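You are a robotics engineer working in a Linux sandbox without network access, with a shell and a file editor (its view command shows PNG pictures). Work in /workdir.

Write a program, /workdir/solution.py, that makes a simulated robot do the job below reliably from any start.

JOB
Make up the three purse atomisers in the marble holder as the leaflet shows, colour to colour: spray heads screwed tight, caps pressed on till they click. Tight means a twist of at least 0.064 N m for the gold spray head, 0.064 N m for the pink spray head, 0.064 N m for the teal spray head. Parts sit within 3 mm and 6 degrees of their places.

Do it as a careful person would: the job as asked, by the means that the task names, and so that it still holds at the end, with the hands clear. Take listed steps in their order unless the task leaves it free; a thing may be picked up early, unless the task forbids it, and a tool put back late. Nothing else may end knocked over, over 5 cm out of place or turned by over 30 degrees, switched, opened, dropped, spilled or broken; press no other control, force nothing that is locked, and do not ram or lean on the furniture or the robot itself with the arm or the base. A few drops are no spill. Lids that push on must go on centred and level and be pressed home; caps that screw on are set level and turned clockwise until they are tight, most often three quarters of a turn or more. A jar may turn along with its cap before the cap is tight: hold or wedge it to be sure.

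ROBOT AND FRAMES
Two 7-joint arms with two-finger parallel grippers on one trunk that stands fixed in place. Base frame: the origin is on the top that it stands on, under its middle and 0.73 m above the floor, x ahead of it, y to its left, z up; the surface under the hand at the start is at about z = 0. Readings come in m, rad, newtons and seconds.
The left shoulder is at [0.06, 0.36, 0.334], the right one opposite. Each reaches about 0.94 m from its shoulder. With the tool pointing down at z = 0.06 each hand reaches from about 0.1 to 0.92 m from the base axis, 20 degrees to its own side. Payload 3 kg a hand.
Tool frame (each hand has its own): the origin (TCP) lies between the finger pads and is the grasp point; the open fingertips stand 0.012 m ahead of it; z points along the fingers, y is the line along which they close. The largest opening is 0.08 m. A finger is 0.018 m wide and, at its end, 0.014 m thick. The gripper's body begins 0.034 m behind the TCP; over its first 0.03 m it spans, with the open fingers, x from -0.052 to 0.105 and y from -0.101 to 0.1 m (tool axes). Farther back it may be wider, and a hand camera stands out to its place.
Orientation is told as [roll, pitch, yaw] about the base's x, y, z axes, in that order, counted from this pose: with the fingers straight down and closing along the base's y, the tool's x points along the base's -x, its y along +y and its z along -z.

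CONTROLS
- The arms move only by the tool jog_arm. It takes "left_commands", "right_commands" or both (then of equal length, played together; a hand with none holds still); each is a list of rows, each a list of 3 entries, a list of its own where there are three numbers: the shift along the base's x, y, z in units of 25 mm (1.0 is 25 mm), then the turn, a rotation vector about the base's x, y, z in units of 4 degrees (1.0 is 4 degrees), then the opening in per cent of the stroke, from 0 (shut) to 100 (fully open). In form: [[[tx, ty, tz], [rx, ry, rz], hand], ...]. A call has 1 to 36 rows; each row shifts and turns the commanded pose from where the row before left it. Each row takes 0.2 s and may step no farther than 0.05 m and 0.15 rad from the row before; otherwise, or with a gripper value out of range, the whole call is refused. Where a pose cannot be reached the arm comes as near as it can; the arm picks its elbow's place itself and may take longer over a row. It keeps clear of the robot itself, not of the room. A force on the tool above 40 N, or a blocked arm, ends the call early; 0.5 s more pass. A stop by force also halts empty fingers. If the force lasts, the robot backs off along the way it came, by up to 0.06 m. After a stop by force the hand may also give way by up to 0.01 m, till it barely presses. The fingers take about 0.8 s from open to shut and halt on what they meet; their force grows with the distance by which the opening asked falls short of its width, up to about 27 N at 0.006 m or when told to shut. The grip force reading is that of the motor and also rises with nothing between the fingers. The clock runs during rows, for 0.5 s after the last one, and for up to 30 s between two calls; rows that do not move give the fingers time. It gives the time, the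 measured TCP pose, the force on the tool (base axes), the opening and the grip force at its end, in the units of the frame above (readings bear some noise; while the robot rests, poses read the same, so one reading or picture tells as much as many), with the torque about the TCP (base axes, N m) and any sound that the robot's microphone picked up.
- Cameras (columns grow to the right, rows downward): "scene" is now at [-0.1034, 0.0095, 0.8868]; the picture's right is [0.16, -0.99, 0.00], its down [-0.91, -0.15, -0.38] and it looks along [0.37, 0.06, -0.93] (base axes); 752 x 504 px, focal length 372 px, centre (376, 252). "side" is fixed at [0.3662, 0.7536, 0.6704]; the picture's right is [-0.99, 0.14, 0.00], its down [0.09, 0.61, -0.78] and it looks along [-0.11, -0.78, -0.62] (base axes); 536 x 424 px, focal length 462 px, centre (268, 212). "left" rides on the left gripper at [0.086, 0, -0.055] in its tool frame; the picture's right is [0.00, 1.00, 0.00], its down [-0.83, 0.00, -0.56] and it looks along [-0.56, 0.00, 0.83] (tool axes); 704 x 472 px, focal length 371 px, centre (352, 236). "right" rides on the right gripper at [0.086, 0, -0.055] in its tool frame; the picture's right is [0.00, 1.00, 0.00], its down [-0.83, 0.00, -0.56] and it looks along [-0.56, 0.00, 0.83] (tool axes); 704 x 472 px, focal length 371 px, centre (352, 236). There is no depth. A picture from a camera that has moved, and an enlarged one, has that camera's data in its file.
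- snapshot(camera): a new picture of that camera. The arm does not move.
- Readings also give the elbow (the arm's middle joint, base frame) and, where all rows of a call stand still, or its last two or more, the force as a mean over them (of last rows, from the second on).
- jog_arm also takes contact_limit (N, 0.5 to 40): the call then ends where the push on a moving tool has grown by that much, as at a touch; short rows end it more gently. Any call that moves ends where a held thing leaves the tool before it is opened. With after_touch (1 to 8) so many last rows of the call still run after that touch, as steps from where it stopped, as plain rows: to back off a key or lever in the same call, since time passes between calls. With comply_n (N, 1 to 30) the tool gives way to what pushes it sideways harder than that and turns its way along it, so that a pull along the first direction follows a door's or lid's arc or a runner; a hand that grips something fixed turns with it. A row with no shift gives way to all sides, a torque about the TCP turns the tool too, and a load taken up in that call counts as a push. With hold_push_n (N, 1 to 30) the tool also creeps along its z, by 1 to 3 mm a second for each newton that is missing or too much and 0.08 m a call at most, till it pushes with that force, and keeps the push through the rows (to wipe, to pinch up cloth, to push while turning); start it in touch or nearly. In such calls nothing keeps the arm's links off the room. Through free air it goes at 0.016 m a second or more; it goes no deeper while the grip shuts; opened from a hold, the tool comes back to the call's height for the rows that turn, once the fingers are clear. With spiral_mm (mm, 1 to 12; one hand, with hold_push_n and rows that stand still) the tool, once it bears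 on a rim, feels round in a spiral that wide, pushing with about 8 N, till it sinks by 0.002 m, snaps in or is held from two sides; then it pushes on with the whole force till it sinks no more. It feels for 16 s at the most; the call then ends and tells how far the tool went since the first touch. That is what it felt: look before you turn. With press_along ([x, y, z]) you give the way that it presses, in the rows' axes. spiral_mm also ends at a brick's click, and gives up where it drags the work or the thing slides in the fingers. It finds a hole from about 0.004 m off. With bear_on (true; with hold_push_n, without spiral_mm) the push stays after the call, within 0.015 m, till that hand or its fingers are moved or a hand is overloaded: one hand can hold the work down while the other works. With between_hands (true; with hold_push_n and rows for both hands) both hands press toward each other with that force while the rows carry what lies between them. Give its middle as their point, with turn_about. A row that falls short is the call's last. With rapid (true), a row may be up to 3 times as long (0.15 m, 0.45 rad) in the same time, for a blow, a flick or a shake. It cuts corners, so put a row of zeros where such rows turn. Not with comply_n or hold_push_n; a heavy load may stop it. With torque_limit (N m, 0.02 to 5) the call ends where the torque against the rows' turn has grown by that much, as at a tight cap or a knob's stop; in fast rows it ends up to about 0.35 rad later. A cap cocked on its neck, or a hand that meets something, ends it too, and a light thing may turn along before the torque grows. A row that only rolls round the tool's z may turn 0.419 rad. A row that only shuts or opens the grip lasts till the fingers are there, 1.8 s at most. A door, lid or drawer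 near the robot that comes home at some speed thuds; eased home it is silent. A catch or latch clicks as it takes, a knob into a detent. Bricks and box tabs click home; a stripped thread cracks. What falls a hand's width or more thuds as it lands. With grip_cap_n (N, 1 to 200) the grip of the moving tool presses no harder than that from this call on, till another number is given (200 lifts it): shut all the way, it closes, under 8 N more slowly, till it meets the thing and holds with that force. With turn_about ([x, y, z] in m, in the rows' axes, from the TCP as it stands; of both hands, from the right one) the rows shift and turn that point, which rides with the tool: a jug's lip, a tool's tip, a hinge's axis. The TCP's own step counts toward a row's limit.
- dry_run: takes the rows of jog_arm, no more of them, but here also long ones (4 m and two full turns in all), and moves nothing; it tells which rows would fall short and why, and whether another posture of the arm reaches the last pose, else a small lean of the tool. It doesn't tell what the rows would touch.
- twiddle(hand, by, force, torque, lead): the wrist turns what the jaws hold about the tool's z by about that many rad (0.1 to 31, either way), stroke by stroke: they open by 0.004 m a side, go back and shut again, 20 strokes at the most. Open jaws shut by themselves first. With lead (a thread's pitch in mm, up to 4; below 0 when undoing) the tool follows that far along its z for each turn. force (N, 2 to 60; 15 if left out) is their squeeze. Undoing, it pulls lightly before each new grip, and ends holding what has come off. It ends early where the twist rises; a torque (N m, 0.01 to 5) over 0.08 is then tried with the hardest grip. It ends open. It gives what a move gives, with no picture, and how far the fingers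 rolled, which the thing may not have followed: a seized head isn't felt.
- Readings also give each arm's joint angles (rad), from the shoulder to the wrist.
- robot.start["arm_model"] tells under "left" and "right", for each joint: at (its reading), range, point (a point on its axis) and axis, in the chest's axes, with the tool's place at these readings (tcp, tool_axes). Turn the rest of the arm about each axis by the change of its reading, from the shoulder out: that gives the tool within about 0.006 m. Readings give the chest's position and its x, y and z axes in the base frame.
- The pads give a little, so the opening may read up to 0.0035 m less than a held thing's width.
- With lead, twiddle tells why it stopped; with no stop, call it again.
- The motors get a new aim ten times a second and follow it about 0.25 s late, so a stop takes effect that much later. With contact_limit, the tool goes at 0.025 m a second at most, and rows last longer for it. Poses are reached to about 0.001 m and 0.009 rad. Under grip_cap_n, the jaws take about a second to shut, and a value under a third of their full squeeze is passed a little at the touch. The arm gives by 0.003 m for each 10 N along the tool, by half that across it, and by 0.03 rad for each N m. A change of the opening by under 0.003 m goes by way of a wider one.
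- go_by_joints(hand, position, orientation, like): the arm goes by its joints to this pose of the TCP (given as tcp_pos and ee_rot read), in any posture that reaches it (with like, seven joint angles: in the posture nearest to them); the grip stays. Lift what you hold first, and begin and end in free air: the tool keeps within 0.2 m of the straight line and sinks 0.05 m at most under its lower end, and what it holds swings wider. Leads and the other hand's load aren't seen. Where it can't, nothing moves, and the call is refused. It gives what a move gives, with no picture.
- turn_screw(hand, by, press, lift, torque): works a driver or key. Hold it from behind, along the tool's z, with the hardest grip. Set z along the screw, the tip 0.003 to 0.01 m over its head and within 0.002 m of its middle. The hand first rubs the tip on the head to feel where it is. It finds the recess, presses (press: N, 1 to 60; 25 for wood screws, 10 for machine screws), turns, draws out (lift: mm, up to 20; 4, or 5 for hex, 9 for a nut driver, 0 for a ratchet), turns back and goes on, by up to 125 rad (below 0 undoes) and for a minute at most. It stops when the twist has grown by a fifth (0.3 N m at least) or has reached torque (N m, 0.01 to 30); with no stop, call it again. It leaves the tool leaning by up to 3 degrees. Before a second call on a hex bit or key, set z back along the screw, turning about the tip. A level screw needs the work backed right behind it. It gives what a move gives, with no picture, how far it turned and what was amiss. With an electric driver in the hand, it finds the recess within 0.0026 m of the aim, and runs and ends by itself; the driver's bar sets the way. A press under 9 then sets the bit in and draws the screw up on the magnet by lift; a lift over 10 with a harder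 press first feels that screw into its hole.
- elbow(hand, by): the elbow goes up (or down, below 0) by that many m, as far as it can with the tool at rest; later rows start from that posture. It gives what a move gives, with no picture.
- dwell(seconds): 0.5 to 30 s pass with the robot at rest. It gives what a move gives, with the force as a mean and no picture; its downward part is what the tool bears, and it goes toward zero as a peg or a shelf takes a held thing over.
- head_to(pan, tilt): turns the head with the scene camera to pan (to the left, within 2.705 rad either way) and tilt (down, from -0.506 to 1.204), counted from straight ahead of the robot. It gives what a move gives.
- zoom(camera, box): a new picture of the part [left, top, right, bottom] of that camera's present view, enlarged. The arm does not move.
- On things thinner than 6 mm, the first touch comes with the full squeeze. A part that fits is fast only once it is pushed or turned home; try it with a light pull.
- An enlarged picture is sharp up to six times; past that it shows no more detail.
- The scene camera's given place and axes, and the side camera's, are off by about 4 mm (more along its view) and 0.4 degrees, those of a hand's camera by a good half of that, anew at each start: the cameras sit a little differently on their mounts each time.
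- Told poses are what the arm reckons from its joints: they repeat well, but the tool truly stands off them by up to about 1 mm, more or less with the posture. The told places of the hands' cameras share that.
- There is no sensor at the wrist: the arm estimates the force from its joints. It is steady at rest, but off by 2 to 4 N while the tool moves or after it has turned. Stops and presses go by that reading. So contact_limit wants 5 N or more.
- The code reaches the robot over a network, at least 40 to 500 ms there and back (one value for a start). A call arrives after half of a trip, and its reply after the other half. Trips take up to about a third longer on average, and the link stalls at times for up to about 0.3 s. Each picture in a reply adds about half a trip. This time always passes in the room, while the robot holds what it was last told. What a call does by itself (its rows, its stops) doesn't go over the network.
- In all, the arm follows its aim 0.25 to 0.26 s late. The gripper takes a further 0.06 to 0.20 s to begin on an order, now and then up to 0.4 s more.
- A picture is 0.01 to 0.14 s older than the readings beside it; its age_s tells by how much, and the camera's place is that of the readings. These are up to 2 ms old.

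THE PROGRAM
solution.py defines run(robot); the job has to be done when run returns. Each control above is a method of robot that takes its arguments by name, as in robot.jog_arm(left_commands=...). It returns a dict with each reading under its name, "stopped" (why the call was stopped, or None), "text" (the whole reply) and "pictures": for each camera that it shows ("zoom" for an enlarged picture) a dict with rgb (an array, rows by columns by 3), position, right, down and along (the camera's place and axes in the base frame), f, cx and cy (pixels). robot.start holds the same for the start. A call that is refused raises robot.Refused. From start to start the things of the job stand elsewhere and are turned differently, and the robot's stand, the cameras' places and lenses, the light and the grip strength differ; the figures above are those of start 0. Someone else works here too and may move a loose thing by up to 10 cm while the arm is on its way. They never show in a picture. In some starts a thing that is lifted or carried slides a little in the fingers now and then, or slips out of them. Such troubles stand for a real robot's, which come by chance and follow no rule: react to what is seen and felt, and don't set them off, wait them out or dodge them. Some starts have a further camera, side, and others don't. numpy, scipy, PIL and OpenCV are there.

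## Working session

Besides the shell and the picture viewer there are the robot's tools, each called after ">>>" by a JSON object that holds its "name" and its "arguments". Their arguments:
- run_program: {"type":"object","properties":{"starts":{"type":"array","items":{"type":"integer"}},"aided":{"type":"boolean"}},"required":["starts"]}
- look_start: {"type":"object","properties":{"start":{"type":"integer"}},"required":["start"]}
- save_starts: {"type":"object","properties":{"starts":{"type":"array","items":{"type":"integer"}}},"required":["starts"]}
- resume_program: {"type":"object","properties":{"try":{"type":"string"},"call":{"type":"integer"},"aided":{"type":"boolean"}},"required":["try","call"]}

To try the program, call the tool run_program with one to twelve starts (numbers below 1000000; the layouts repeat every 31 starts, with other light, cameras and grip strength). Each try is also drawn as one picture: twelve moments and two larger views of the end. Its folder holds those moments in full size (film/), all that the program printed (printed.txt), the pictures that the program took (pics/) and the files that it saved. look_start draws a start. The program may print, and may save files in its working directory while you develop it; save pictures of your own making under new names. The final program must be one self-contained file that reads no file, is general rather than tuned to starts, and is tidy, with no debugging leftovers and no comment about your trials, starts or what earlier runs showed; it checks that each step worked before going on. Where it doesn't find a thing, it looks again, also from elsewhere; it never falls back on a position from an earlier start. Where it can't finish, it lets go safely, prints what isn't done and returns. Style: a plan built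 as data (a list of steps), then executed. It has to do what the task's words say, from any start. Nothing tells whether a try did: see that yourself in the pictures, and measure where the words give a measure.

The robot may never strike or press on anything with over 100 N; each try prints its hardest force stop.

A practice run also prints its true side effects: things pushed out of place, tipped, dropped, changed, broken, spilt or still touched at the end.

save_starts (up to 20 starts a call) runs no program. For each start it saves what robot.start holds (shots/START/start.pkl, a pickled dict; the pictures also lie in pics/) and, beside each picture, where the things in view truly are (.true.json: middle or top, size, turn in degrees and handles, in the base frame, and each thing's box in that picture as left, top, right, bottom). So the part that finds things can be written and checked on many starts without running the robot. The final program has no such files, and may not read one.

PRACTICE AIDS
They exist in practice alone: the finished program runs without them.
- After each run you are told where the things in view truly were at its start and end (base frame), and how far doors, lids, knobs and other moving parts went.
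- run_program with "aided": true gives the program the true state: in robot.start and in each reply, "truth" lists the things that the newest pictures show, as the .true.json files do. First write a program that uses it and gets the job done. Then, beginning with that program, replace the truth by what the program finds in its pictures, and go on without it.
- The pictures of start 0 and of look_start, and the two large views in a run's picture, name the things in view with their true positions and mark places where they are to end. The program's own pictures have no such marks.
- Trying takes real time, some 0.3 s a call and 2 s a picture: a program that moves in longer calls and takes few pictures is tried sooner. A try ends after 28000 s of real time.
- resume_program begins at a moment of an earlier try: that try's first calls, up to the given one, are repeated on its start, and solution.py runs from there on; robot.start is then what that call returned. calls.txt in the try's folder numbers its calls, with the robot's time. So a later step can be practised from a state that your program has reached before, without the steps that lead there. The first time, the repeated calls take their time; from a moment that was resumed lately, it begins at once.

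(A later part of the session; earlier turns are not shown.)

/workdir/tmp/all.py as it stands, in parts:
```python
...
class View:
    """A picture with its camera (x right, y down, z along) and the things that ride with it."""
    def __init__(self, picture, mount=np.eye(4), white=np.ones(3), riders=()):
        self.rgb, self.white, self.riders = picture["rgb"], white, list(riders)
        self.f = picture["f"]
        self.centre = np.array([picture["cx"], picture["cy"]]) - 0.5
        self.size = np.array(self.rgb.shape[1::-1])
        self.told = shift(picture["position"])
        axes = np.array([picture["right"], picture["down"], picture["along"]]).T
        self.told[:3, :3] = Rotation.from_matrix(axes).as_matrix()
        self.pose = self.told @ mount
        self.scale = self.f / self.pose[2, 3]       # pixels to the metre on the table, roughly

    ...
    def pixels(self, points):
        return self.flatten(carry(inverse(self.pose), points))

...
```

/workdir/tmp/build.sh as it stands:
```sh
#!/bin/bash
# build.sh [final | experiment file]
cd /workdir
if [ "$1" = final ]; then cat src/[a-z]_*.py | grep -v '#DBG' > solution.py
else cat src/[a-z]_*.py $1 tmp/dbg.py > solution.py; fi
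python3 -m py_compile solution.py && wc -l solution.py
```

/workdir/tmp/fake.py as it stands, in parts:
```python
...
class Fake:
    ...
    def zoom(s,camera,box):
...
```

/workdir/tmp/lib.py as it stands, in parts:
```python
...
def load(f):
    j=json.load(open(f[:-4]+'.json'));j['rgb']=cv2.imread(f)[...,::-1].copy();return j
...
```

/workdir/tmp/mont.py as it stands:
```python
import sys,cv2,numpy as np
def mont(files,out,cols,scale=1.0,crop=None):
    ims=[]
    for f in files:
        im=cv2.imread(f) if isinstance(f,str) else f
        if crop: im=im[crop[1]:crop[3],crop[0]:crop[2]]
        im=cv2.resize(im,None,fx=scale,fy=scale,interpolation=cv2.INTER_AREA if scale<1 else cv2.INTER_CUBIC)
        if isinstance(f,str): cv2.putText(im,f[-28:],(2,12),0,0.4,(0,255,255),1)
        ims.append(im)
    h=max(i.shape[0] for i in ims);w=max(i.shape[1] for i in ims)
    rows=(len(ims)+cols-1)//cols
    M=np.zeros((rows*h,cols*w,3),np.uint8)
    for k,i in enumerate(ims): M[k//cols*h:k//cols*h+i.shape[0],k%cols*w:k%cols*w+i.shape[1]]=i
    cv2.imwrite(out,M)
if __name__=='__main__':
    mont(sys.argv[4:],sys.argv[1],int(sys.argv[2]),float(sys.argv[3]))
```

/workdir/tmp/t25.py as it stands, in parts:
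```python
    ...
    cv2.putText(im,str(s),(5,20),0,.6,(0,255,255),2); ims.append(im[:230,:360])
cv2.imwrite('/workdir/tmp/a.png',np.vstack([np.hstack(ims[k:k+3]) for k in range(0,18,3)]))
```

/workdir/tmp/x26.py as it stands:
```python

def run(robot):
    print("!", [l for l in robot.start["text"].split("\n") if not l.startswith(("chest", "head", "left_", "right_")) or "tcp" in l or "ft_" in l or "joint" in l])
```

>>> {"name": "run_program", "arguments": {"starts": [2661,2767,2942,3037,3067,3107,3157,3159,3214,3261,3344,3365]}}

```text
start 2661: the program ran to its end; ended at 992 s after 423 calls; force stops 0; side effects: none; picture: runs/046_start2661/film.png
truly, at the start (base frame, m): marble holder middle [0.313, 0.082, 0.015], turned 170.0 degrees; gold atomiser case middle [0.33, 0.244, 0.045], turned -91.0 degrees; perfume refill middle [0.251, 0.302, 0.046], turned -91.0 degrees; pink atomiser case middle [0.346, -0.064, 0.035], turned -23.0 degrees; perfume refill middle [0.25, 0.246, 0.046], turned -91.0 degrees; teal atomiser case middle [0.333, 0.381, 0.035], turned 36.0 degrees; perfume refill middle [0.249, 0.19, 0.046], turned -91.0 degrees; gold spray head middle [0.328, -0.361, 0.022], turned 72.0 degrees; gold atomiser cap middle [0.086, -0.209, 0.019], turned -100.0 degrees; pink spray head middle [0.111, -0.084, 0.022], turned -156.0 degrees; pink atomiser cap middle [0.097, 0.045, 0.019], turned 101.0 degrees; teal spray head middle [0.386, -0.187, 0.022], turned -8.0 degrees; teal atomiser cap middle [0.106, -0.146, 0.019], turned -130.0 degrees; purse spray leaflet middle [0.554, 0.081, 0.133], turned -95.0 degrees; refill board middle [0.29, 0.245, 0.008], turned -91.0 degrees
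truly, at the end (base frame, m): marble holder middle [0.313, 0.083, 0.015], turned 170.0 degrees; gold atomiser case middle [0.373, 0.064, 0.043], turned -100.0 degrees; perfume refill middle [0.251, 0.085, 0.054], turned 109.0 degrees; pink atomiser case middle [0.312, 0.075, 0.043], turned -99.0 degrees; perfume refill middle [0.312, 0.075, 0.054], turned -27.0 degrees; teal atomiser case middle [0.251, 0.085, 0.043], turned 171.0 degrees; perfume refill middle [0.373, 0.064, 0.054], turned -41.0 degrees; gold spray head middle [0.373, 0.064, 0.09], turned 92.0 degrees; gold atomiser cap middle [0.373, 0.064, 0.099], turned -91.0 degrees; pink spray head middle [0.312, 0.075, 0.09], turned 105.0 degrees; pink atomiser cap middle [0.312, 0.075, 0.099], turned 44.0 degrees; teal spray head middle [0.251, 0.085, 0.09], turned 144.0 degrees; teal atomiser cap middle [0.251, 0.085, 0.099], turned 67.0 degrees
All three atomisers are made up.

start 2767: the program ran to its end; ended at 926 s after 382 calls; force stops 0; side effects: none; picture: runs/046_start2767/film.png
truly, at the start (base frame, m): marble holder middle [0.33, 0.025, 0.015], turned 11.0 degrees; gold atomiser case middle [0.204, 0.217, 0.035], turned 108.0 degrees; perfume refill middle [0.344, 0.248, 0.046], turned -93.0 degrees; pink atomiser case middle [0.262, 0.335, 0.035], turned 148.0 degrees; perfume refill middle [0.341, 0.192, 0.046], turned -93.0 degrees; teal atomiser case middle [0.377, 0.343, 0.035], turned 67.0 degrees; perfume refill middle [0.338, 0.136, 0.046], turned -93.0 degrees; gold spray head middle [0.328, -0.093, 0.022], turned -58.0 degrees; gold atomiser cap middle [0.203, -0.311, 0.019], turned 2.0 degrees; pink spray head middle [0.444, -0.298, 0.022], turned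 141.0 degrees; pink atomiser cap middle [0.447, -0.115, 0.019], turned 69.0 degrees; teal spray head middle [0.19, -0.134, 0.022], turned 173.0 degrees; teal atomiser cap middle [0.347, -0.373, 0.019], turned 90.0 degrees; purse spray leaflet middle [0.597, -0.12, 0.133], turned -89.0 degrees; cap board middle [0.31, -0.235, 0.006], turned -90.0 degrees; refill board middle [0.381, 0.19, 0.008], turned -93.0 degrees
truly, at the end (base frame, m): marble holder middle [0.33, 0.025, 0.015], turned 11.0 degrees; gold atomiser case middle [0.268, 0.02, 0.043], turned -169.0 degrees; perfume refill middle [0.39, 0.045, 0.054], turned -156.0 degrees; pink atomiser case middle [0.329, 0.032, 0.043], turned 11.0 degrees; perfume refill middle [0.329, 0.032, 0.054], turned -124.0 degrees; teal atomiser case middle [0.39, 0.044, 0.043], turned 10.0 degrees; perfume refill middle [0.269, 0.021, 0.054], turned -159.0 degrees; gold spray head middle [0.268, 0.02, 0.09], turned -108.0 degrees; gold atomiser cap middle [0.268, 0.02, 0.099], turned -33.0 degrees; pink spray head middle [0.329, 0.032, 0.09], turned -134.0 degrees; pink atomiser cap middle [0.329, 0.032, 0.099], turned -67.0 degrees; teal spray head middle [0.39, 0.044, 0.09], turned -175.0 degrees; teal atomiser cap middle [0.39, 0.044, 0.099], turned 132.0 degrees
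All three atomisers are made up.

start 2942: the program ran to its end; ended at 895 s after 370 calls; force stops 0; side effects: none; picture: runs/046_start2942/film.png
truly, at the start (base frame, m): marble holder middle [0.213, 0.058, 0.015], turned -41.0 degrees; gold atomiser case middle [0.376, 0.323, 0.035], turned 168.0 degrees; perfume refill middle [0.212, 0.338, 0.046], turned -89.0 degrees; pink atomiser case middle [0.352, 0.021, 0.035], turned 127.0 degrees; perfume refill middle [0.213, 0.282, 0.046], turned -89.0 degrees; teal atomiser case middle [0.392, 0.14, 0.035], turned -77.0 degrees; perfume refill middle [0.213, 0.226, 0.046], turned -89.0 degrees; gold spray head middle [0.387, -0.055, 0.022], turned -153.0 degrees; gold atomiser cap middle [0.065, -0.216, 0.019], turned 57.0 degrees; pink spray head middle [0.368, -0.197, 0.022], turned -140.0 degrees; pink atomiser cap middle [0.206, -0.292, 0.019], turned 108.0 degrees; teal spray head middle [0.4, -0.133, 0.022], turned 122.0 degrees; teal atomiser cap middle [0.412, -0.31, 0.019], turned -120.0 degrees; purse spray leaflet middle [0.548, -0.044, 0.133], turned -90.0 degrees; cap board middle [0.234, -0.141, 0.006], turned -91.0 degrees
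truly, at the end (base frame, m): marble holder middle [0.213, 0.058, 0.015], turned -41.0 degrees; gold atomiser case middle [0.171, 0.104, 0.043], turned -130.0 degrees; perfume refill middle [0.265, 0.024, 0.054], turned -74.0 degrees; pink atomiser case middle [0.218, 0.064, 0.043], turned -130.0 degrees; perfume refill middle [0.218, 0.063, 0.054], turned -114.0 degrees; teal atomiser case middle [0.265, 0.024, 0.043], turned 50.0 degrees; perfume refill middle [0.171, 0.105, 0.054], turned -39.0 degrees; gold spray head middle [0.171, 0.104, 0.09], turned 132.0 degrees; gold atomiser cap middle [0.171, 0.104, 0.099], turned -69.0 degrees; pink spray head middle [0.218, 0.064, 0.09], turned -147.0 degrees; pink atomiser cap middle [0.218, 0.064, 0.099], turned -129.0 degrees; teal spray head middle [0.265, 0.024, 0.09], turned 108.0 degrees; teal atomiser cap middle [0.265, 0.024, 0.099], turned 60.0 degrees
All three atomisers are made up.

start 3037: the program ran to its end; ended at 987 s after 385 calls; force stops 0; side effects: none; picture: runs/046_start3037/film.png
truly, at the start (base frame, m): marble holder middle [0.297, 0.013, 0.015], turned 3.0 degrees; gold atomiser case middle [0.165, 0.069, 0.035], turned -6.0 degrees; perfume refill middle [0.17, 0.271, 0.046], turned -90.0 degrees; pink atomiser case middle [0.305, 0.108, 0.035], turned -11.0 degrees; perfume refill middle [0.17, 0.215, 0.046], turned -90.0 degrees; teal atomiser case middle [0.313, 0.326, 0.035], turned -117.0 degrees; perfume refill middle [0.17, 0.159, 0.046], turned -90.0 degrees; gold spray head middle [0.243, -0.371, 0.022], turned 57.0 degrees; gold atomiser cap middle [0.06, -0.177, 0.019], turned -140.0 degrees; pink spray head middle [0.137, -0.024, 0.022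], turned 22.0 degrees; pink atomiser cap middle [0.335, -0.326, 0.019], turned 110.0 degrees; teal spray head middle [0.371, -0.227, 0.022], turned 12.0 degrees; teal atomiser cap middle [0.27, -0.096, 0.019], turned -36.0 degrees; purse spray leaflet middle [0.51, -0.01, 0.133], turned -90.0 degrees; refill board middle [0.21, 0.215, 0.008], turned -90.0 degrees
truly, at the end (base frame, m): marble holder middle [0.297, 0.013, 0.015], turned 3.0 degrees; gold atomiser case middle [0.235, 0.017, 0.043], turned -87.0 degrees; perfume refill middle [0.359, 0.022, 0.054], turned 6.0 degrees; pink atomiser case middle [0.296, 0.02, 0.043], turned 93.0 degrees; perfume refill middle [0.296, 0.02, 0.054], turned 4.0 degrees; teal atomiser case middle [0.359, 0.023, 0.043], turned -177.0 degrees; perfume refill middle [0.235, 0.016, 0.054], turned -175.0 degrees; gold spray head middle [0.235, 0.017, 0.09], turned 167.0 degrees; gold atomiser cap middle [0.235, 0.017, 0.099], turned 107.0 degrees; pink spray head middle [0.296, 0.02, 0.09], turned 23.0 degrees; pink atomiser cap middle [0.296, 0.02, 0.099], turned 175.0 degrees; teal spray head middle [0.359, 0.023, 0.09], turned 77.0 degrees; teal atomiser cap middle [0.359, 0.023, 0.099], turned -4.0 degrees
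All three atomisers are made up.

start 3067: the program ran to its end; ended at 1052 s after 401 calls; force stops 0; side effects: none; picture: runs/046_start3067/film.png
truly, at the start (base frame, m): marble holder middle [0.28, -0.009, 0.015], turned -90.0 degrees; gold atomiser case middle [0.189, 0.247, 0.035], turned -179.0 degrees; perfume refill middle [0.345, 0.301, 0.046], turned -88.0 degrees; pink atomiser case middle [0.184, 0.075, 0.035], turned -7.0 degrees; perfume refill middle [0.347, 0.245, 0.046], turned -88.0 degrees; teal atomiser case middle [0.363, 0.055, 0.035], turned 172.0 degrees; perfume refill middle [0.348, 0.189, 0.046], turned -88.0 degrees; gold spray head middle [0.137, -0.232, 0.022], turned -132.0 degrees; gold atomiser cap middle [0.437, 0.051, 0.019], turned -17.0 degrees; pink spray head middle [0.11, -0.116, 0.022], turned -71.0 degrees; pink atomiser cap middle [0.339, -0.381, 0.019], turned -82.0 degrees; teal spray head middle [0.421, -0.045, 0.022], turned 9.0 degrees; teal atomiser cap middle [0.445, -0.346, 0.019], turned -67.0 degrees; purse spray leaflet middle [0.617, -0.054, 0.133], turned -91.0 degrees; refill board middle [0.387, 0.247, 0.008], turned -88.0 degrees; cap board middle [0.31, -0.235, 0.006], turned -90.0 degrees
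truly, at the end (base frame, m): marble holder middle [0.28, -0.009, 0.015], turned -90.0 degrees; gold atomiser case middle [0.289, 0.053, 0.043], turned -179.0 degrees; perfume refill middle [0.289, -0.071, 0.054], turned -89.0 degrees; pink atomiser case middle [0.289, -0.009, 0.043], turned 90.0 degrees; perfume refill middle [0.289, -0.009, 0.054], turned -90.0 degrees; teal atomiser case middle [0.288, -0.071, 0.043], turned 91.0 degrees; perfume refill middle [0.289, 0.054, 0.054], turned -86.0 degrees; gold spray head middle [0.289, 0.053, 0.09], turned -59.0 degrees; gold atomiser cap middle [0.289, 0.053, 0.099], turned 69.0 degrees; pink spray head middle [0.289, -0.009, 0.09], turned -102.0 degrees; pink atomiser cap middle [0.289, -0.009, 0.099], turned 5.0 degrees; teal spray head middle [0.288, -0.071, 0.09], turned -126.0 degrees; teal atomiser cap middle [0.288, -0.071, 0.099], turned 26.0 degrees
All three atomisers are made up.

start 3107: the program ran to its end; ended at 1094 s after 411 calls; force stops 0; side effects: none; picture: runs/046_start3107/film.png
truly, at the start (base frame, m): marble holder middle [0.335, -0.014, 0.015], turned -75.0 degrees; gold atomiser case middle [0.39, 0.278, 0.035], turned 104.0 degrees; perfume refill middle [0.207, 0.272, 0.046], turned -96.0 degrees; pink atomiser case middle [0.213, 0.073, 0.035], turned 81.0 degrees; perfume refill middle [0.202, 0.216, 0.046], turned -96.0 degrees; teal atomiser case middle [0.151, 0.075, 0.035], turned -17.0 degrees; perfume refill middle [0.196, 0.16, 0.046], turned -96.0 degrees; gold spray head middle [0.269, -0.361, 0.022], turned 78.0 degrees; gold atomiser cap middle [0.366, -0.155, 0.019], turned 3.0 degrees; pink spray head middle [0.103, -0.107, 0.022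], turned 47.0 degrees; pink atomiser cap middle [0.161, -0.064, 0.019], turned 34.0 degrees; teal spray head middle [0.408, -0.345, 0.022], turned -3.0 degrees; teal atomiser cap middle [0.378, -0.404, 0.019], turned 52.0 degrees; purse spray leaflet middle [0.527, -0.09, 0.133], turned -89.0 degrees; cap board middle [0.26, -0.235, 0.006], turned -90.0 degrees; refill board middle [0.241, 0.212, 0.008], turned -96.0 degrees
truly, at the end (base frame, m): marble holder middle [0.335, -0.014, 0.015], turned -75.0 degrees; gold atomiser case middle [0.327, 0.048, 0.043], turned -75.0 degrees; perfume refill middle [0.358, -0.073, 0.054], turned -125.0 degrees; pink atomiser case middle [0.343, -0.012, 0.043], turned 15.0 degrees; perfume refill middle [0.343, -0.011, 0.054], turned -113.0 degrees; teal atomiser case middle [0.358, -0.072, 0.043], turned 15.0 degrees; perfume refill middle [0.328, 0.048, 0.054], turned -109.0 degrees; gold spray head middle [0.327, 0.048, 0.09], turned -26.0 degrees; gold atomiser cap middle [0.327, 0.048, 0.099], turned -55.0 degrees; pink spray head middle [0.343, -0.012, 0.09], turned -29.0 degrees; pink atomiser cap middle [0.343, -0.012, 0.099], turned 48.0 degrees; teal spray head middle [0.358, -0.072, 0.09], turned -124.0 degrees; teal atomiser cap middle [0.358, -0.072, 0.099], turned 49.0 degrees
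All three atomisers are made up.

start 3157: the program ran to its end; ended at 933 s after 392 calls; force stops 0; side effects: none; picture: runs/046_start3157/film.png
truly, at the start (base frame, m): marble holder middle [0.313, 0.083, 0.015], turned 170.0 degrees; gold atomiser case middle [0.33, 0.244, 0.045], turned -91.0 degrees; perfume refill middle [0.251, 0.302, 0.046], turned -91.0 degrees; pink atomiser case middle [0.346, -0.064, 0.035], turned -22.0 degrees; perfume refill middle [0.25, 0.246, 0.046], turned -91.0 degrees; teal atomiser case middle [0.333, 0.381, 0.035], turned 36.0 degrees; perfume refill middle [0.249, 0.19, 0.046], turned -91.0 degrees; gold spray head middle [0.329, -0.361, 0.022], turned 72.0 degrees; gold atomiser cap middle [0.086, -0.209, 0.019], turned -100.0 degrees; pink spray head middle [0.111, -0.084, 0.022], turned -156.0 degrees; pink atomiser cap middle [0.097, 0.045, 0.019], turned 101.0 degrees; teal spray head middle [0.386, -0.187, 0.022], turned -8.0 degrees; teal atomiser cap middle [0.106, -0.146, 0.019], turned -130.0 degrees; purse spray leaflet middle [0.554, 0.081, 0.133], turned -95.0 degrees; cap board middle [0.26, -0.185, 0.006], turned -90.0 degrees
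truly, at the end (base frame, m): marble holder middle [0.313, 0.083, 0.015], turned 170.0 degrees; gold atomiser case middle [0.372, 0.064, 0.043], turned 171.0 degrees; perfume refill middle [0.251, 0.086, 0.054], turned -56.0 degrees; pink atomiser case middle [0.312, 0.075, 0.043], turned 81.0 degrees; perfume refill middle [0.312, 0.076, 0.054], turned -172.0 degrees; teal atomiser case middle [0.251, 0.085, 0.043], turned -10.0 degrees; perfume refill middle [0.372, 0.064, 0.054], turned -37.0 degrees; gold spray head middle [0.372, 0.064, 0.09], turned 109.0 degrees; gold atomiser cap middle [0.372, 0.064, 0.099], turned 179.0 degrees; pink spray head middle [0.312, 0.075, 0.09], turned -102.0 degrees; pink atomiser cap middle [0.312, 0.075, 0.099], turned 33.0 degrees; teal spray head middle [0.251, 0.085, 0.09], turned -62.0 degrees; teal atomiser cap middle [0.251, 0.085, 0.099], turned 59.0 degrees
All three atomisers are made up.

start 3159: the program ran to its end; ended at 983 s after 378 calls; force stops 0; side effects: none; picture: runs/046_start3159/film.png
truly, at the start (base frame, m): marble holder middle [0.213, 0.058, 0.015], turned -41.0 degrees; gold atomiser case middle [0.376, 0.323, 0.035], turned 168.0 degrees; perfume refill middle [0.212, 0.338, 0.046], turned -89.0 degrees; pink atomiser case middle [0.352, 0.021, 0.035], turned 127.0 degrees; perfume refill middle [0.213, 0.282, 0.046], turned -89.0 degrees; teal atomiser case middle [0.392, 0.14, 0.035], turned -77.0 degrees; perfume refill middle [0.214, 0.226, 0.046], turned -89.0 degrees; gold spray head middle [0.387, -0.055, 0.022], turned -153.0 degrees; gold atomiser cap middle [0.065, -0.216, 0.019], turned 57.0 degrees; pink spray head middle [0.368, -0.197, 0.022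], turned -140.0 degrees; pink atomiser cap middle [0.205, -0.293, 0.019], turned 108.0 degrees; teal spray head middle [0.4, -0.133, 0.022], turned 122.0 degrees; teal atomiser cap middle [0.412, -0.31, 0.019], turned -120.0 degrees; purse spray leaflet middle [0.548, -0.044, 0.133], turned -90.0 degrees; refill board middle [0.253, 0.282, 0.008], turned -89.0 degrees; cap board middle [0.234, -0.141, 0.006], turned -91.0 degrees
truly, at the end (base frame, m): marble holder middle [0.213, 0.058, 0.015], turned -41.0 degrees; gold atomiser case middle [0.171, 0.104, 0.043], turned 49.0 degrees; perfume refill middle [0.266, 0.023, 0.054], turned -79.0 degrees; pink atomiser case middle [0.218, 0.064, 0.043], turned -130.0 degrees; perfume refill middle [0.218, 0.064, 0.054], turned -113.0 degrees; teal atomiser case middle [0.265, 0.023, 0.043], turned 51.0 degrees; perfume refill middle [0.171, 0.104, 0.054], turned -40.0 degrees; gold spray head middle [0.171, 0.104, 0.09], turned 169.0 degrees; gold atomiser cap middle [0.171, 0.104, 0.099], turned -79.0 degrees; pink spray head middle [0.218, 0.064, 0.09], turned 153.0 degrees; pink atomiser cap middle [0.218, 0.064, 0.099], turned 50.0 degrees; teal spray head middle [0.265, 0.023, 0.09], turned 99.0 degrees; teal atomiser cap middle [0.265, 0.023, 0.099], turned -148.0 degrees
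All three atomisers are made up.

start 3214: the program ran to its end; ended at 1117 s after 422 calls; force stops 0; side effects: none; picture: runs/046_start3214/film.png
truly, at the start (base frame, m): marble holder middle [0.312, -0.005, 0.015], turned -88.0 degrees; gold atomiser case middle [0.186, 0.246, 0.035], turned 81.0 degrees; perfume refill middle [0.284, 0.292, 0.046], turned -91.0 degrees; pink atomiser case middle [0.174, -0.077, 0.035], turned -74.0 degrees; perfume refill middle [0.283, 0.236, 0.046], turned -91.0 degrees; teal atomiser case middle [0.447, 0.203, 0.035], turned -97.0 degrees; perfume refill middle [0.282, 0.18, 0.046], turned -91.0 degrees; gold spray head middle [0.114, -0.174, 0.013], turned 40.0 degrees; gold atomiser cap middle [0.452, -0.051, 0.019], turned -22.0 degrees; pink spray head middle [0.08, 0.073, 0.022], turned 9.0 degrees; pink atomiser cap middle [0.412, -0.113, 0.019], turned -172.0 degrees; teal spray head middle [0.141, -0.144, 0.022], turned 101.0 degrees; teal atomiser cap middle [0.153, -0.239, 0.019], turned 151.0 degrees; purse spray leaflet middle [0.612, -0.019, 0.133], turned -92.0 degrees; cap board middle [0.31, -0.235, 0.006], turned -90.0 degrees; refill board middle [0.323, 0.235, 0.008], turned -91.0 degrees
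truly, at the end (base frame, m): marble holder middle [0.312, -0.005, 0.015], turned -88.0 degrees; gold atomiser case middle [0.319, 0.057, 0.043], turned 92.0 degrees; perfume refill middle [0.322, -0.066, 0.054], turned -165.0 degrees; pink atomiser case middle [0.32, -0.005, 0.043], turned 1.0 degrees; perfume refill middle [0.32, -0.005, 0.054], turned -131.0 degrees; teal atomiser case middle [0.322, -0.067, 0.043], turned -177.0 degrees; perfume refill middle [0.318, 0.057, 0.054], turned -118.0 degrees; gold spray head middle [0.319, 0.057, 0.09], turned -116.0 degrees; gold atomiser cap middle [0.319, 0.057, 0.099], turned -8.0 degrees; pink spray head middle [0.32, -0.005, 0.09], turned -134.0 degrees; pink atomiser cap middle [0.32, -0.005, 0.099], turned -115.0 degrees; teal spray head middle [0.322, -0.067, 0.09], turned -16.0 degrees; teal atomiser cap middle [0.322, -0.067, 0.099], turned 32.0 degrees
All three atomisers are made up.

start 3261: the program ran to its end; ended at 1044 s after 449 calls; force stops 0; side effects: none; picture: runs/046_start3261/film.png
truly, at the start (base frame, m): marble holder middle [0.343, -0.005, 0.015], turned -96.0 degrees; gold atomiser case middle [0.428, 0.311, 0.035], turned -151.0 degrees; perfume refill middle [0.244, 0.257, 0.046], turned -87.0 degrees; pink atomiser case middle [0.429, -0.043, 0.035], turned 100.0 degrees; perfume refill middle [0.247, 0.202, 0.046], turned -87.0 degrees; teal atomiser case middle [0.45, 0.181, 0.035], turned -23.0 degrees; perfume refill middle [0.25, 0.146, 0.046], turned -87.0 degrees; gold spray head middle [0.142, -0.246, 0.022], turned 101.0 degrees; gold atomiser cap middle [0.188, -0.048, 0.019], turned -117.0 degrees; pink spray head middle [0.238,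 0.078, 0.022], turned -4.0 degrees; pink atomiser cap middle [0.458, -0.263, 0.019], turned 16.0 degrees; teal spray head middle [0.182, -0.151, 0.022], turned 77.0 degrees; teal atomiser cap middle [0.388, -0.397, 0.019], turned -84.0 degrees; purse spray leaflet middle [0.605, -0.064, 0.133], turned -90.0 degrees; cap board middle [0.31, -0.235, 0.006], turned -90.0 degrees; refill board middle [0.287, 0.204, 0.008], turned -87.0 degrees
truly, at the end (base frame, m): marble holder middle [0.343, -0.005, 0.015], turned -96.0 degrees; gold atomiser case middle [0.357, 0.055, 0.043], turned -96.0 degrees; perfume refill middle [0.345, -0.068, 0.054], turned 149.0 degrees; pink atomiser case middle [0.351, -0.006, 0.043], turned 175.0 degrees; perfume refill middle [0.352, -0.006, 0.054], turned -62.0 degrees; teal atomiser case middle [0.345, -0.068, 0.043], turned -95.0 degrees; perfume refill middle [0.357, 0.055, 0.054], turned -48.0 degrees; gold spray head middle [0.357, 0.055, 0.09], turned 139.0 degrees; gold atomiser cap middle [0.357, 0.055, 0.099], turned -48.0 degrees; pink spray head middle [0.351, -0.006, 0.09], turned 124.0 degrees; pink atomiser cap middle [0.351, -0.006, 0.099], turned -35.0 degrees; teal spray head middle [0.345, -0.068, 0.09], turned -19.0 degrees; teal atomiser cap middle [0.345, -0.068, 0.099], turned -105.0 degrees
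All three atomisers are made up.

start 3344: the program ran to its end; ended at 951 s after 378 calls; force stops 0; side effects: none; picture: runs/046_start3344/film.png
truly, at the start (base frame, m): marble holder middle [0.329, 0.041, 0.015], turned -19.0 degrees; gold atomiser case middle [0.352, -0.08, 0.035], turned -7.0 degrees; perfume refill middle [0.268, 0.282, 0.046], turned -87.0 degrees; pink atomiser case middle [0.172, 0.134, 0.035], turned 174.0 degrees; perfume refill middle [0.271, 0.226, 0.046], turned -87.0 degrees; teal atomiser case middle [0.434, 0.291, 0.035], turned 119.0 degrees; perfume refill middle [0.273, 0.17, 0.046], turned -87.0 degrees; gold spray head middle [0.214, -0.343, 0.022], turned -150.0 degrees; gold atomiser cap middle [0.45, -0.091, 0.019], turned -133.0 degrees; pink spray head middle [0.164, -0.185, 0.022], turned 74.0 degrees; pink atomiser cap middle [0.295, -0.132, 0.019], turned 119.0 degrees; teal spray head middle [0.199, -0.108, 0.022], turned -91.0 degrees; teal atomiser cap middle [0.45, -0.331, 0.019], turned 76.0 degrees; purse spray leaflet middle [0.601, -0.069, 0.133], turned -90.0 degrees; cap board middle [0.31, -0.235, 0.006], turned -90.0 degrees; refill board middle [0.311, 0.228, 0.008], turned -87.0 degrees
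truly, at the end (base frame, m): marble holder middle [0.329, 0.041, 0.015], turned -19.0 degrees; gold atomiser case middle [0.273, 0.068, 0.043], turned -108.0 degrees; perfume refill middle [0.391, 0.029, 0.054], turned 75.0 degrees; pink atomiser case middle [0.332, 0.048, 0.043], turned -18.0 degrees; perfume refill middle [0.331, 0.048, 0.054], turned -57.0 degrees; teal atomiser case middle [0.391, 0.029, 0.043], turned 72.0 degrees; perfume refill middle [0.273, 0.068, 0.054], turned -56.0 degrees; gold spray head middle [0.273, 0.068, 0.09], turned -37.0 degrees; gold atomiser cap middle [0.273, 0.068, 0.099], turned -133.0 degrees; pink spray head middle [0.332, 0.048, 0.09], turned -110.0 degrees; pink atomiser cap middle [0.332, 0.048, 0.099], turned 173.0 degrees; teal spray head middle [0.391, 0.029, 0.09], turned 110.0 degrees; teal atomiser cap middle [0.391, 0.029, 0.099], turned 99.0 degrees
All three atomisers are made up.

start 3365: the program ran to its end; ended at 982 s after 383 calls; force stops 0; side effects: none; picture: runs/046_start3365/film.png
truly, at the start (base frame, m): marble holder middle [0.243, -0.002, 0.015], turned 133.0 degrees; gold atomiser case middle [0.427, 0.121, 0.035], turned -16.0 degrees; perfume refill middle [0.265, 0.28, 0.046], turned -94.0 degrees; pink atomiser case middle [0.431, 0.262, 0.035], turned 130.0 degrees; perfume refill middle [0.26, 0.225, 0.046], turned -94.0 degrees; teal atomiser case middle [0.174, 0.255, 0.035], turned -101.0 degrees; perfume refill middle [0.256, 0.169, 0.046], turned -94.0 degrees; gold spray head middle [0.4, -0.101, 0.022], turned 57.0 degrees; gold atomiser cap middle [0.282, -0.352, 0.019], turned -119.0 degrees; pink spray head middle [0.329, -0.414, 0.022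], turned -171.0 degrees; pink atomiser cap middle [0.39, 0.049, 0.019], turned -124.0 degrees; teal spray head middle [0.465, -0.077, 0.022], turned 162.0 degrees; teal atomiser cap middle [0.462, -0.268, 0.019], turned 176.0 degrees; purse spray leaflet middle [0.623, -0.027, 0.133], turned -89.0 degrees; cap board middle [0.31, -0.235, 0.006], turned -90.0 degrees
truly, at the end (base frame, m): marble holder middle [0.243, -0.002, 0.015], turned 133.0 degrees; gold atomiser case middle [0.28, -0.053, 0.043], turned 134.0 degrees; perfume refill middle [0.195, 0.038, 0.054], turned -110.0 degrees; pink atomiser case middle [0.237, -0.008, 0.043], turned -135.0 degrees; perfume refill middle [0.237, -0.009, 0.054], turned -179.0 degrees; teal atomiser case middle [0.194, 0.038, 0.043], turned -136.0 degrees; perfume refill middle [0.279, -0.053, 0.054], turned -80.0 degrees; gold spray head middle [0.28, -0.053, 0.09], turned 55.0 degrees; gold atomiser cap middle [0.28, -0.053, 0.099], turned 119.0 degrees; pink spray head middle [0.237, -0.008, 0.09], turned -124.0 degrees; pink atomiser cap middle [0.237, -0.008, 0.099], turned 41.0 degrees; teal spray head middle [0.194, 0.038, 0.09], turned 162.0 degrees; teal atomiser cap middle [0.194, 0.038, 0.099], turned -33.0 degrees
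All three atomisers are made up.
```

```bash
cd /workdir && diff solution.py runs/046_start3365/solution.py && echo "same as tested"; grep -n -i -E "DBG|open\(|truth|pickle|start [0-9]|trial|todo|print\(" solution.py; python3 -m pyflakes solution.py 2>/dev/null; python3 - <<'E'
import glob,re
for d in sorted(glob.glob('runs/046_*')):
    L=[l.split() for l in open(d+'/calls.txt')]
    s=''.join(l[3][0] if l[3]!='dwell' else 'w' for l in L)
    print(d,[(m.start()+1,len(m[0])) for m in re.finditer(r'z{4,}',s)])
E
```

```text
same as tested
1817:        print(f"Not done: {step.name} ({reason}).")
1819:        print("All three atomisers are made up.")
runs/046_start2661 [(32, 7), (328, 6)]
runs/046_start2767 [(28, 5)]
runs/046_start2942 [(30, 7)]
runs/046_start3037 [(30, 5)]
runs/046_start3067 [(31, 7), (194, 6)]
runs/046_start3107 [(31, 7), (325, 6)]
runs/046_start3157 [(31, 5)]
runs/046_start3159 [(29, 5)]
runs/046_start3214 [(28, 5), (207, 4)]
runs/046_start3261 [(28, 5), (47, 4), (68, 4), (91, 4)]
runs/046_start3344 [(29, 5)]
runs/046_start3365 [(28, 5)]
```

View /workdir/runs/046_start3261/film.png

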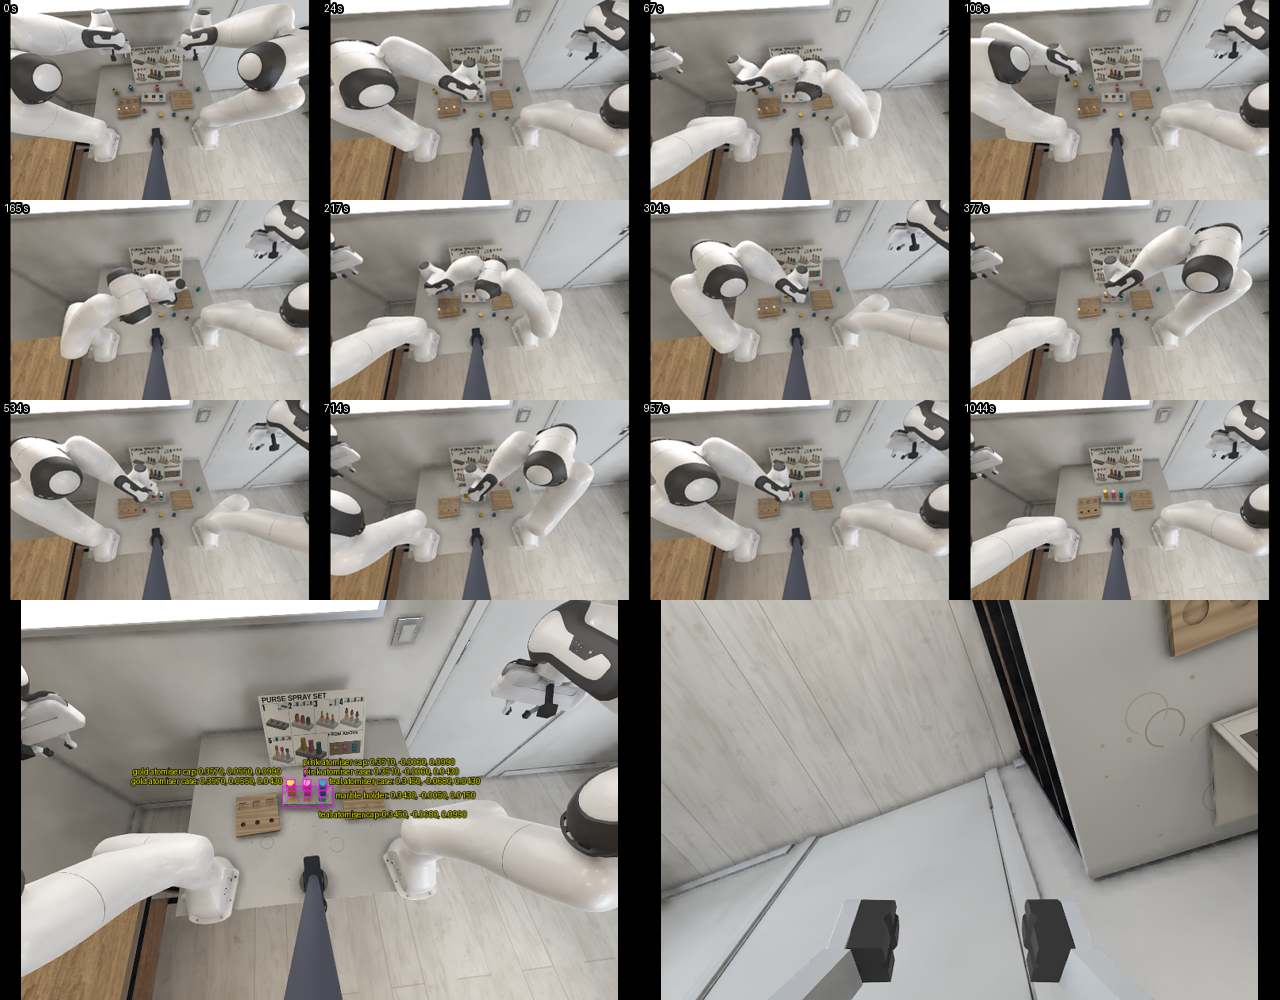

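```bash
cd /workdir/tmp && cat > t26.py <<'E'
from lib import *
ims=[]
for s in (2661,3067,3107,3214,3261):
    fs=sorted(glob.glob(f'/workdir/runs/046_start{s}/pics/*zoom.png'),key=lambda f:int(os.path.basename(f).split('_')[0]))
    groups=[];last=-9
    for f in fs:
        n=int(os.path.basename(f).split('_')[0])
        if json.load(open(f[:-4]+'.json'))['position'][2]>.6:
            if n-last>1: groups.append([])
            groups[-1].append(f); last=n
    L=[l.split() for l in open(f'/workdir/runs/046_start{s}/calls.txt')]
    c=''.join(l[3][0] if l[3]!='dwell' else 'w' for l in L)
    for m in list(re.finditer(r'z{4,}',c))[1:]: print(s,m.start()+1,c[m.start()-22:m.start()])
    for g in [g for g in groups if len(g)>=4]:
        res=0.0018
        ys=np.arange(0.48,-0.48,-res); xs=np.arange(0.6,0.02,-res)
        X=np.stack(np.broadcast_arrays(xs[:,None],ys[None,:],0*ys[None,:]),-1)
        im=np.zeros(X.shape,np.uint8)
        for f in g:
            p=load(f);px=View(p).pixels(X).astype('f')
            im=np.maximum(im,cv2.remap(cv2.blur(p['rgb'],(2,2))[...,::-1],px[...,0],px[...,1],cv2.INTER_LINEAR))
        im=np.clip(im*1.2,0,255).astype(np.uint8)
        cv2.putText(im,f"{s} pic {os.path.basename(g[0]).split('_')[0]}",(5,20),0,.6,(0,255,255),2); ims.append(im)
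while len(ims)%3: ims.append(ims[0]*0)
cv2.imwrite('/workdir/tmp/a.png',np.vstack([np.hstack(ims[k:k+2]) for k in range(0,len(ims),2)]))
E
python3 t26.py
```

```text
2661 328 ttttjzjggggdjzjjjjjggg
3067 194 jjzjjjjjjzggdjzjjjjjgg
3107 325 tttttjzjggdjzjjjjjjggg
3214 207 djzjjjjjjggjdjjjjggggg
3261 47 wzgzzzzzggdjzjjjjjjjgg
3261 68 gzzzzgdjzjjjjggdjjjjgg
3261 91 zzzggdjzjjjjggggdjjjjg
```

View /workdir/tmp/a.png

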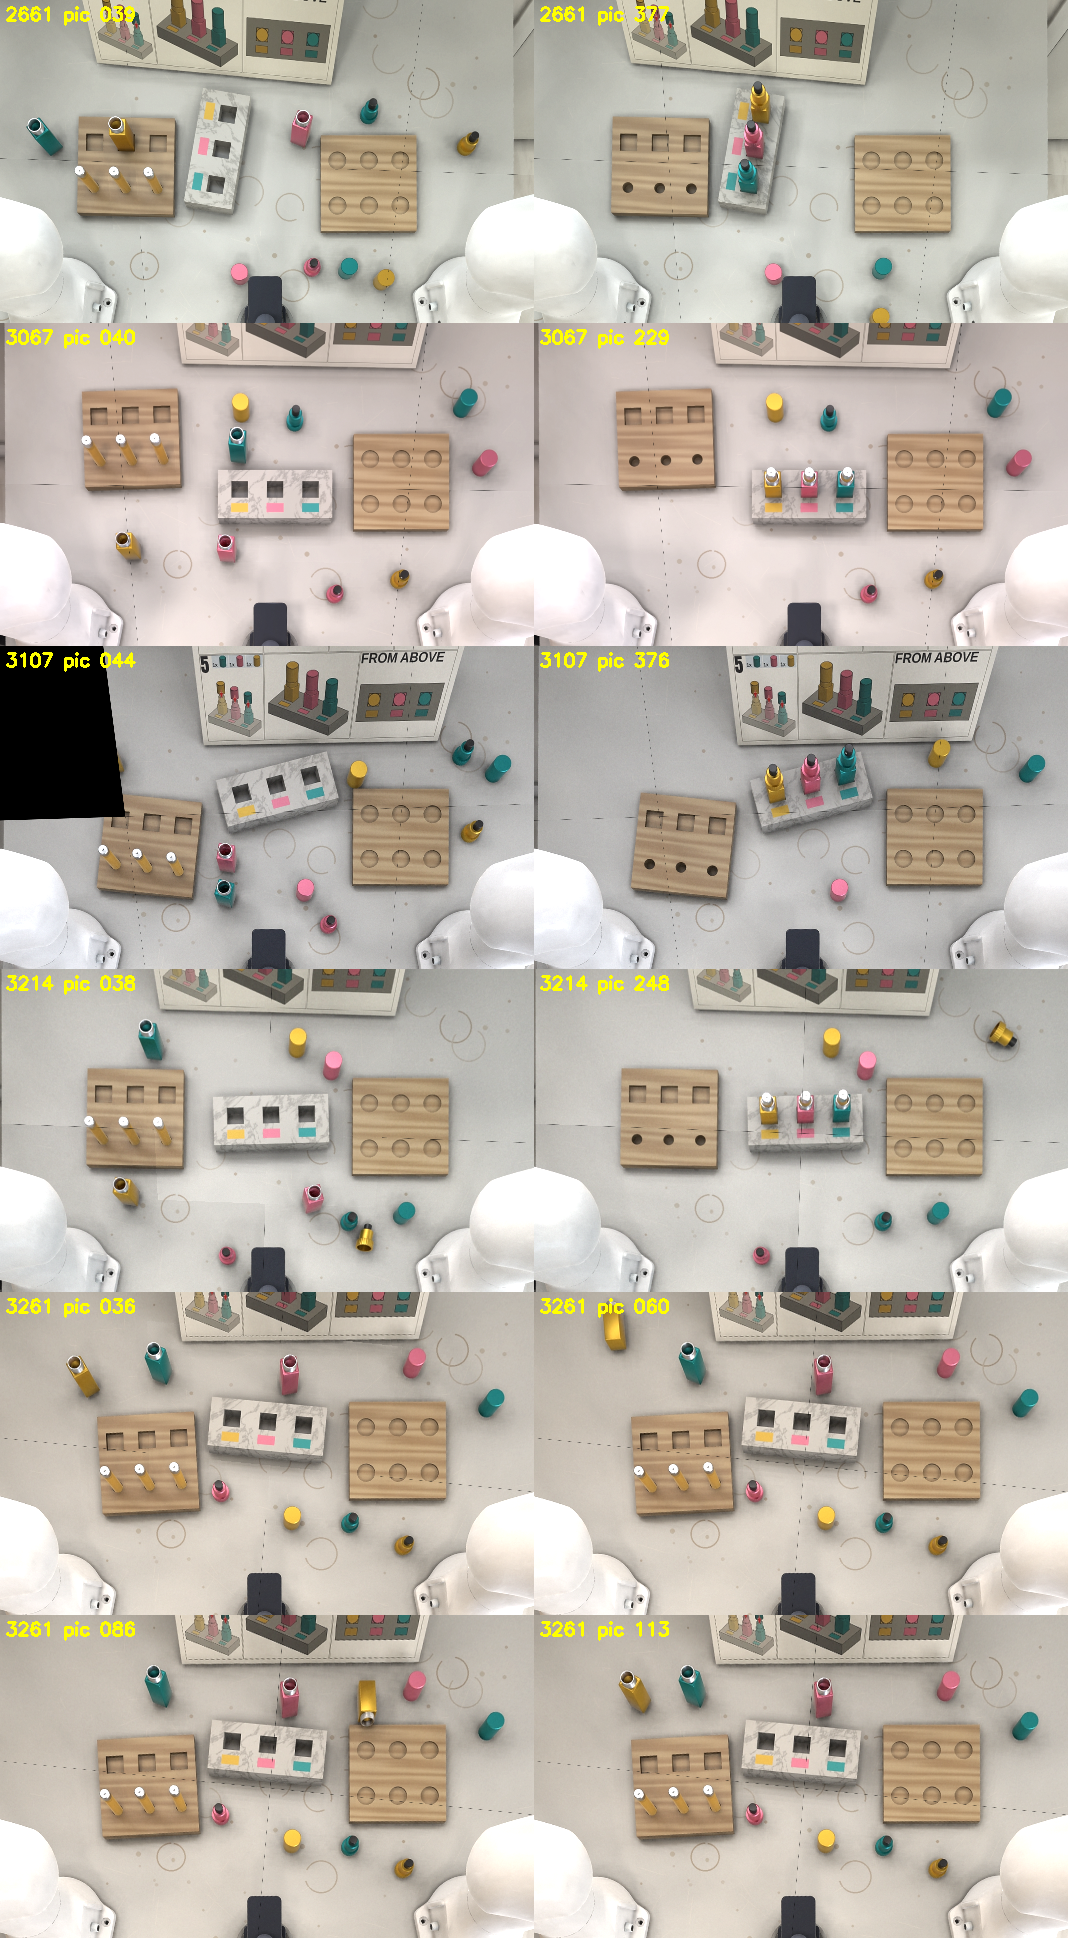

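```bash
cd /workdir && sed -n 37,62p src/i_job.py | grep -v DBG; for p in "2661 317,326" "3067 184,193" "3107 313,323" "3261 35,46"; do set -- $p; echo "== $1"; sed -n "$2p" runs/046_start$1/calls.txt | tr '\n' ';'; echo; done; tmp/build.sh tmp/x26.py
```

```text
        view = arm.look(carry(part.pose, part.corners), 8 * MM)
        share = refit(part, [view, part.view], cell.things(part), 7 * MM)
        share = max(share, pin_down(part, view, cell.things(part)))
        if share < 0.5:
            raise Trouble(f"the {part.kind} is not where it was seen")
        tool = part.pose @ inverse(expected) @ station.tool
        arm.asked = opening_for(part, station.grip)
        if cell.hand_room(tool, hand_balls(arm.asked), [part]) < 0:
            raise Trouble(f"the {part.kind} lies otherwise than it seemed")
        arm.settle(raised(tool, arm.pose[2, 3] - tool[2, 3] - 5 * MM))
        if arm.feel_down(arm.pose[2, 3] - tool[2, 3]) > 4 * MM:
            cell.barred.append(station)
            raise Trouble(f"the fingers do not get down to the {part.kind}")
        arm.set_fingers(0, grip_cap_n=18 if part.kind == "refill" else 200)
        if arm.opening < 10 * MM:
            raise Trouble(f"the fingers did not close on the {part.kind}")
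        cell.loose.remove(part)
        self.taken_from, closing = part.pose, arm.pose[:3, 1]
        if abs(closing @ part.pose[:3, 2]) < 0.1:       # the fingers have centred it
            part.pose = shift(closing * (closing @ (arm.pose[:3, 3] - part.middle))) @ part.pose
        arm.hold(part)

    def let_go(self, arm):
        arm.held = None
        arm.set_fingers(arm.opening + 0.011)
== 2661
317 822.7 s dry_run;318 824.8 s jog_arm;319 824.9 s zoom;320 826.4 s jog_arm;321 832.0 s jog_arm;322 833.4 s jog_arm;323 834.6 s jog_arm;324 837.2 s jog_arm;325 839.0 s go_by_joints;326 841.2 s go_by_joints;
== 3067
184 351.0 s dry_run;185 352.3 s jog_arm;186 352.6 s zoom;187 354.5 s jog_arm;188 356.1 s jog_arm;189 358.4 s jog_arm;190 359.9 s jog_arm;191 361.6 s jog_arm;192 365.5 s go_by_joints;193 368.2 s go_by_joints;
== 3107
313 894.9 s dry_run;314 896.9 s jog_arm;315 897.4 s zoom;316 899.5 s jog_arm;317 905.3 s jog_arm;318 907.1 s jog_arm;319 908.8 s jog_arm;320 910.4 s jog_arm;321 913.2 s jog_arm;322 916.3 s go_by_joints;323 918.5 s go_by_joints;
== 3261
35 64.3 s dry_run;36 65.3 s jog_arm;37 65.3 s zoom;38 66.9 s jog_arm;39 68.3 s jog_arm;40 69.7 s jog_arm;41 73.3 s jog_arm;42 74.7 s jog_arm;43 77.2 s jog_arm;44 78.4 s jog_arm;45 81.1 s go_by_joints;46 83.9 s go_by_joints;
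1912 solution.py
```

>>> {"name": "resume_program", "arguments": {"try": "046_start3261", "call": 43}}

```text
start 3261: the program ran to its end; ended at 78 s after 3 calls; force stops 0; side effects: none; picture: runs/047_start3261/film.png
truly, at the start (base frame, m): marble holder middle [0.343, -0.005, 0.015], turned -96.0 degrees; gold atomiser case middle [0.428, 0.311, 0.035], turned -151.0 degrees; perfume refill middle [0.244, 0.257, 0.046], turned -87.0 degrees; pink atomiser case middle [0.429, -0.043, 0.035], turned 100.0 degrees; perfume refill middle [0.247, 0.202, 0.046], turned -87.0 degrees; teal atomiser case middle [0.45, 0.181, 0.035], turned -23.0 degrees; perfume refill middle [0.25, 0.146, 0.046], turned -87.0 degrees; gold spray head middle [0.142, -0.246, 0.022], turned 101.0 degrees; gold atomiser cap middle [0.188, -0.048, 0.019], turned -117.0 degrees; pink spray head middle [0.238, 0.078, 0.022], turned -4.0 degrees; pink atomiser cap middle [0.458, -0.263, 0.019], turned 16.0 degrees; teal spray head middle [0.182, -0.151, 0.022], turned 77.0 degrees; teal atomiser cap middle [0.388, -0.397, 0.019], turned -84.0 degrees; purse spray leaflet middle [0.605, -0.064, 0.133], turned -90.0 degrees; cap board middle [0.31, -0.235, 0.006], turned -90.0 degrees; refill board middle [0.287, 0.204, 0.008], turned -87.0 degrees
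truly, at the end (base frame, m): marble holder middle [0.343, -0.005, 0.015], turned -96.0 degrees; gold atomiser case middle [0.53, 0.324, 0.016], turned -85.0 degrees; perfume refill middle [0.244, 0.257, 0.046], turned -87.0 degrees; pink atomiser case middle [0.429, -0.043, 0.035], turned 100.0 degrees; perfume refill middle [0.247, 0.202, 0.046], turned -87.0 degrees; teal atomiser case middle [0.45, 0.181, 0.035], turned -23.0 degrees; perfume refill middle [0.25, 0.146, 0.046], turned -87.0 degrees; gold spray head middle [0.142, -0.246, 0.022], turned 101.0 degrees; gold atomiser cap middle [0.188, -0.048, 0.019], turned -117.0 degrees; pink spray head middle [0.238, 0.078, 0.022], turned -4.0 degrees; pink atomiser cap middle [0.458, -0.263, 0.019], turned 16.0 degrees; teal spray head middle [0.182, -0.151, 0.022], turned 77.0 degrees; teal atomiser cap middle [0.388, -0.397, 0.019], turned -84.0 degrees; refill board middle [0.287, 0.204, 0.008], turned -87.0 degrees; purse spray leaflet middle [0.605, -0.064, 0.133], turned -90.0 degrees
! ['time_s: 77.2', 'left_tcp_pos: [0.3477, 0.614, 0.4075]', 'left_ee_rot: [-0.003, 0.147, 0.382]', 'left_ft_force: [-0.2, -0.8, -0.8]', 'left_moment: [0.2, -0.1, 0.0]', 'left_opening: 0.08', 'left_finger_force: 0.1', 'left_joint angles: [0.093, -0.597, -0.644, 2.3, -0.349, 1.499, 0.0]', 'left_elbow: [-0.058, 0.4211, 0.6321]', 'right_tcp_pos: [0.4281, 0.3123, 0.1655]', 'right_ft_force: [1.9, -2.4, -0.6]', 'right_joint angles: [1.026, 0.895, 0.07, 1.131, -0.061, 1.121, 0.579]', "right joints allow a turn about the tool's z of: [1.571, -4.538]", 'heard: thud']
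real 2 cpu 0
```

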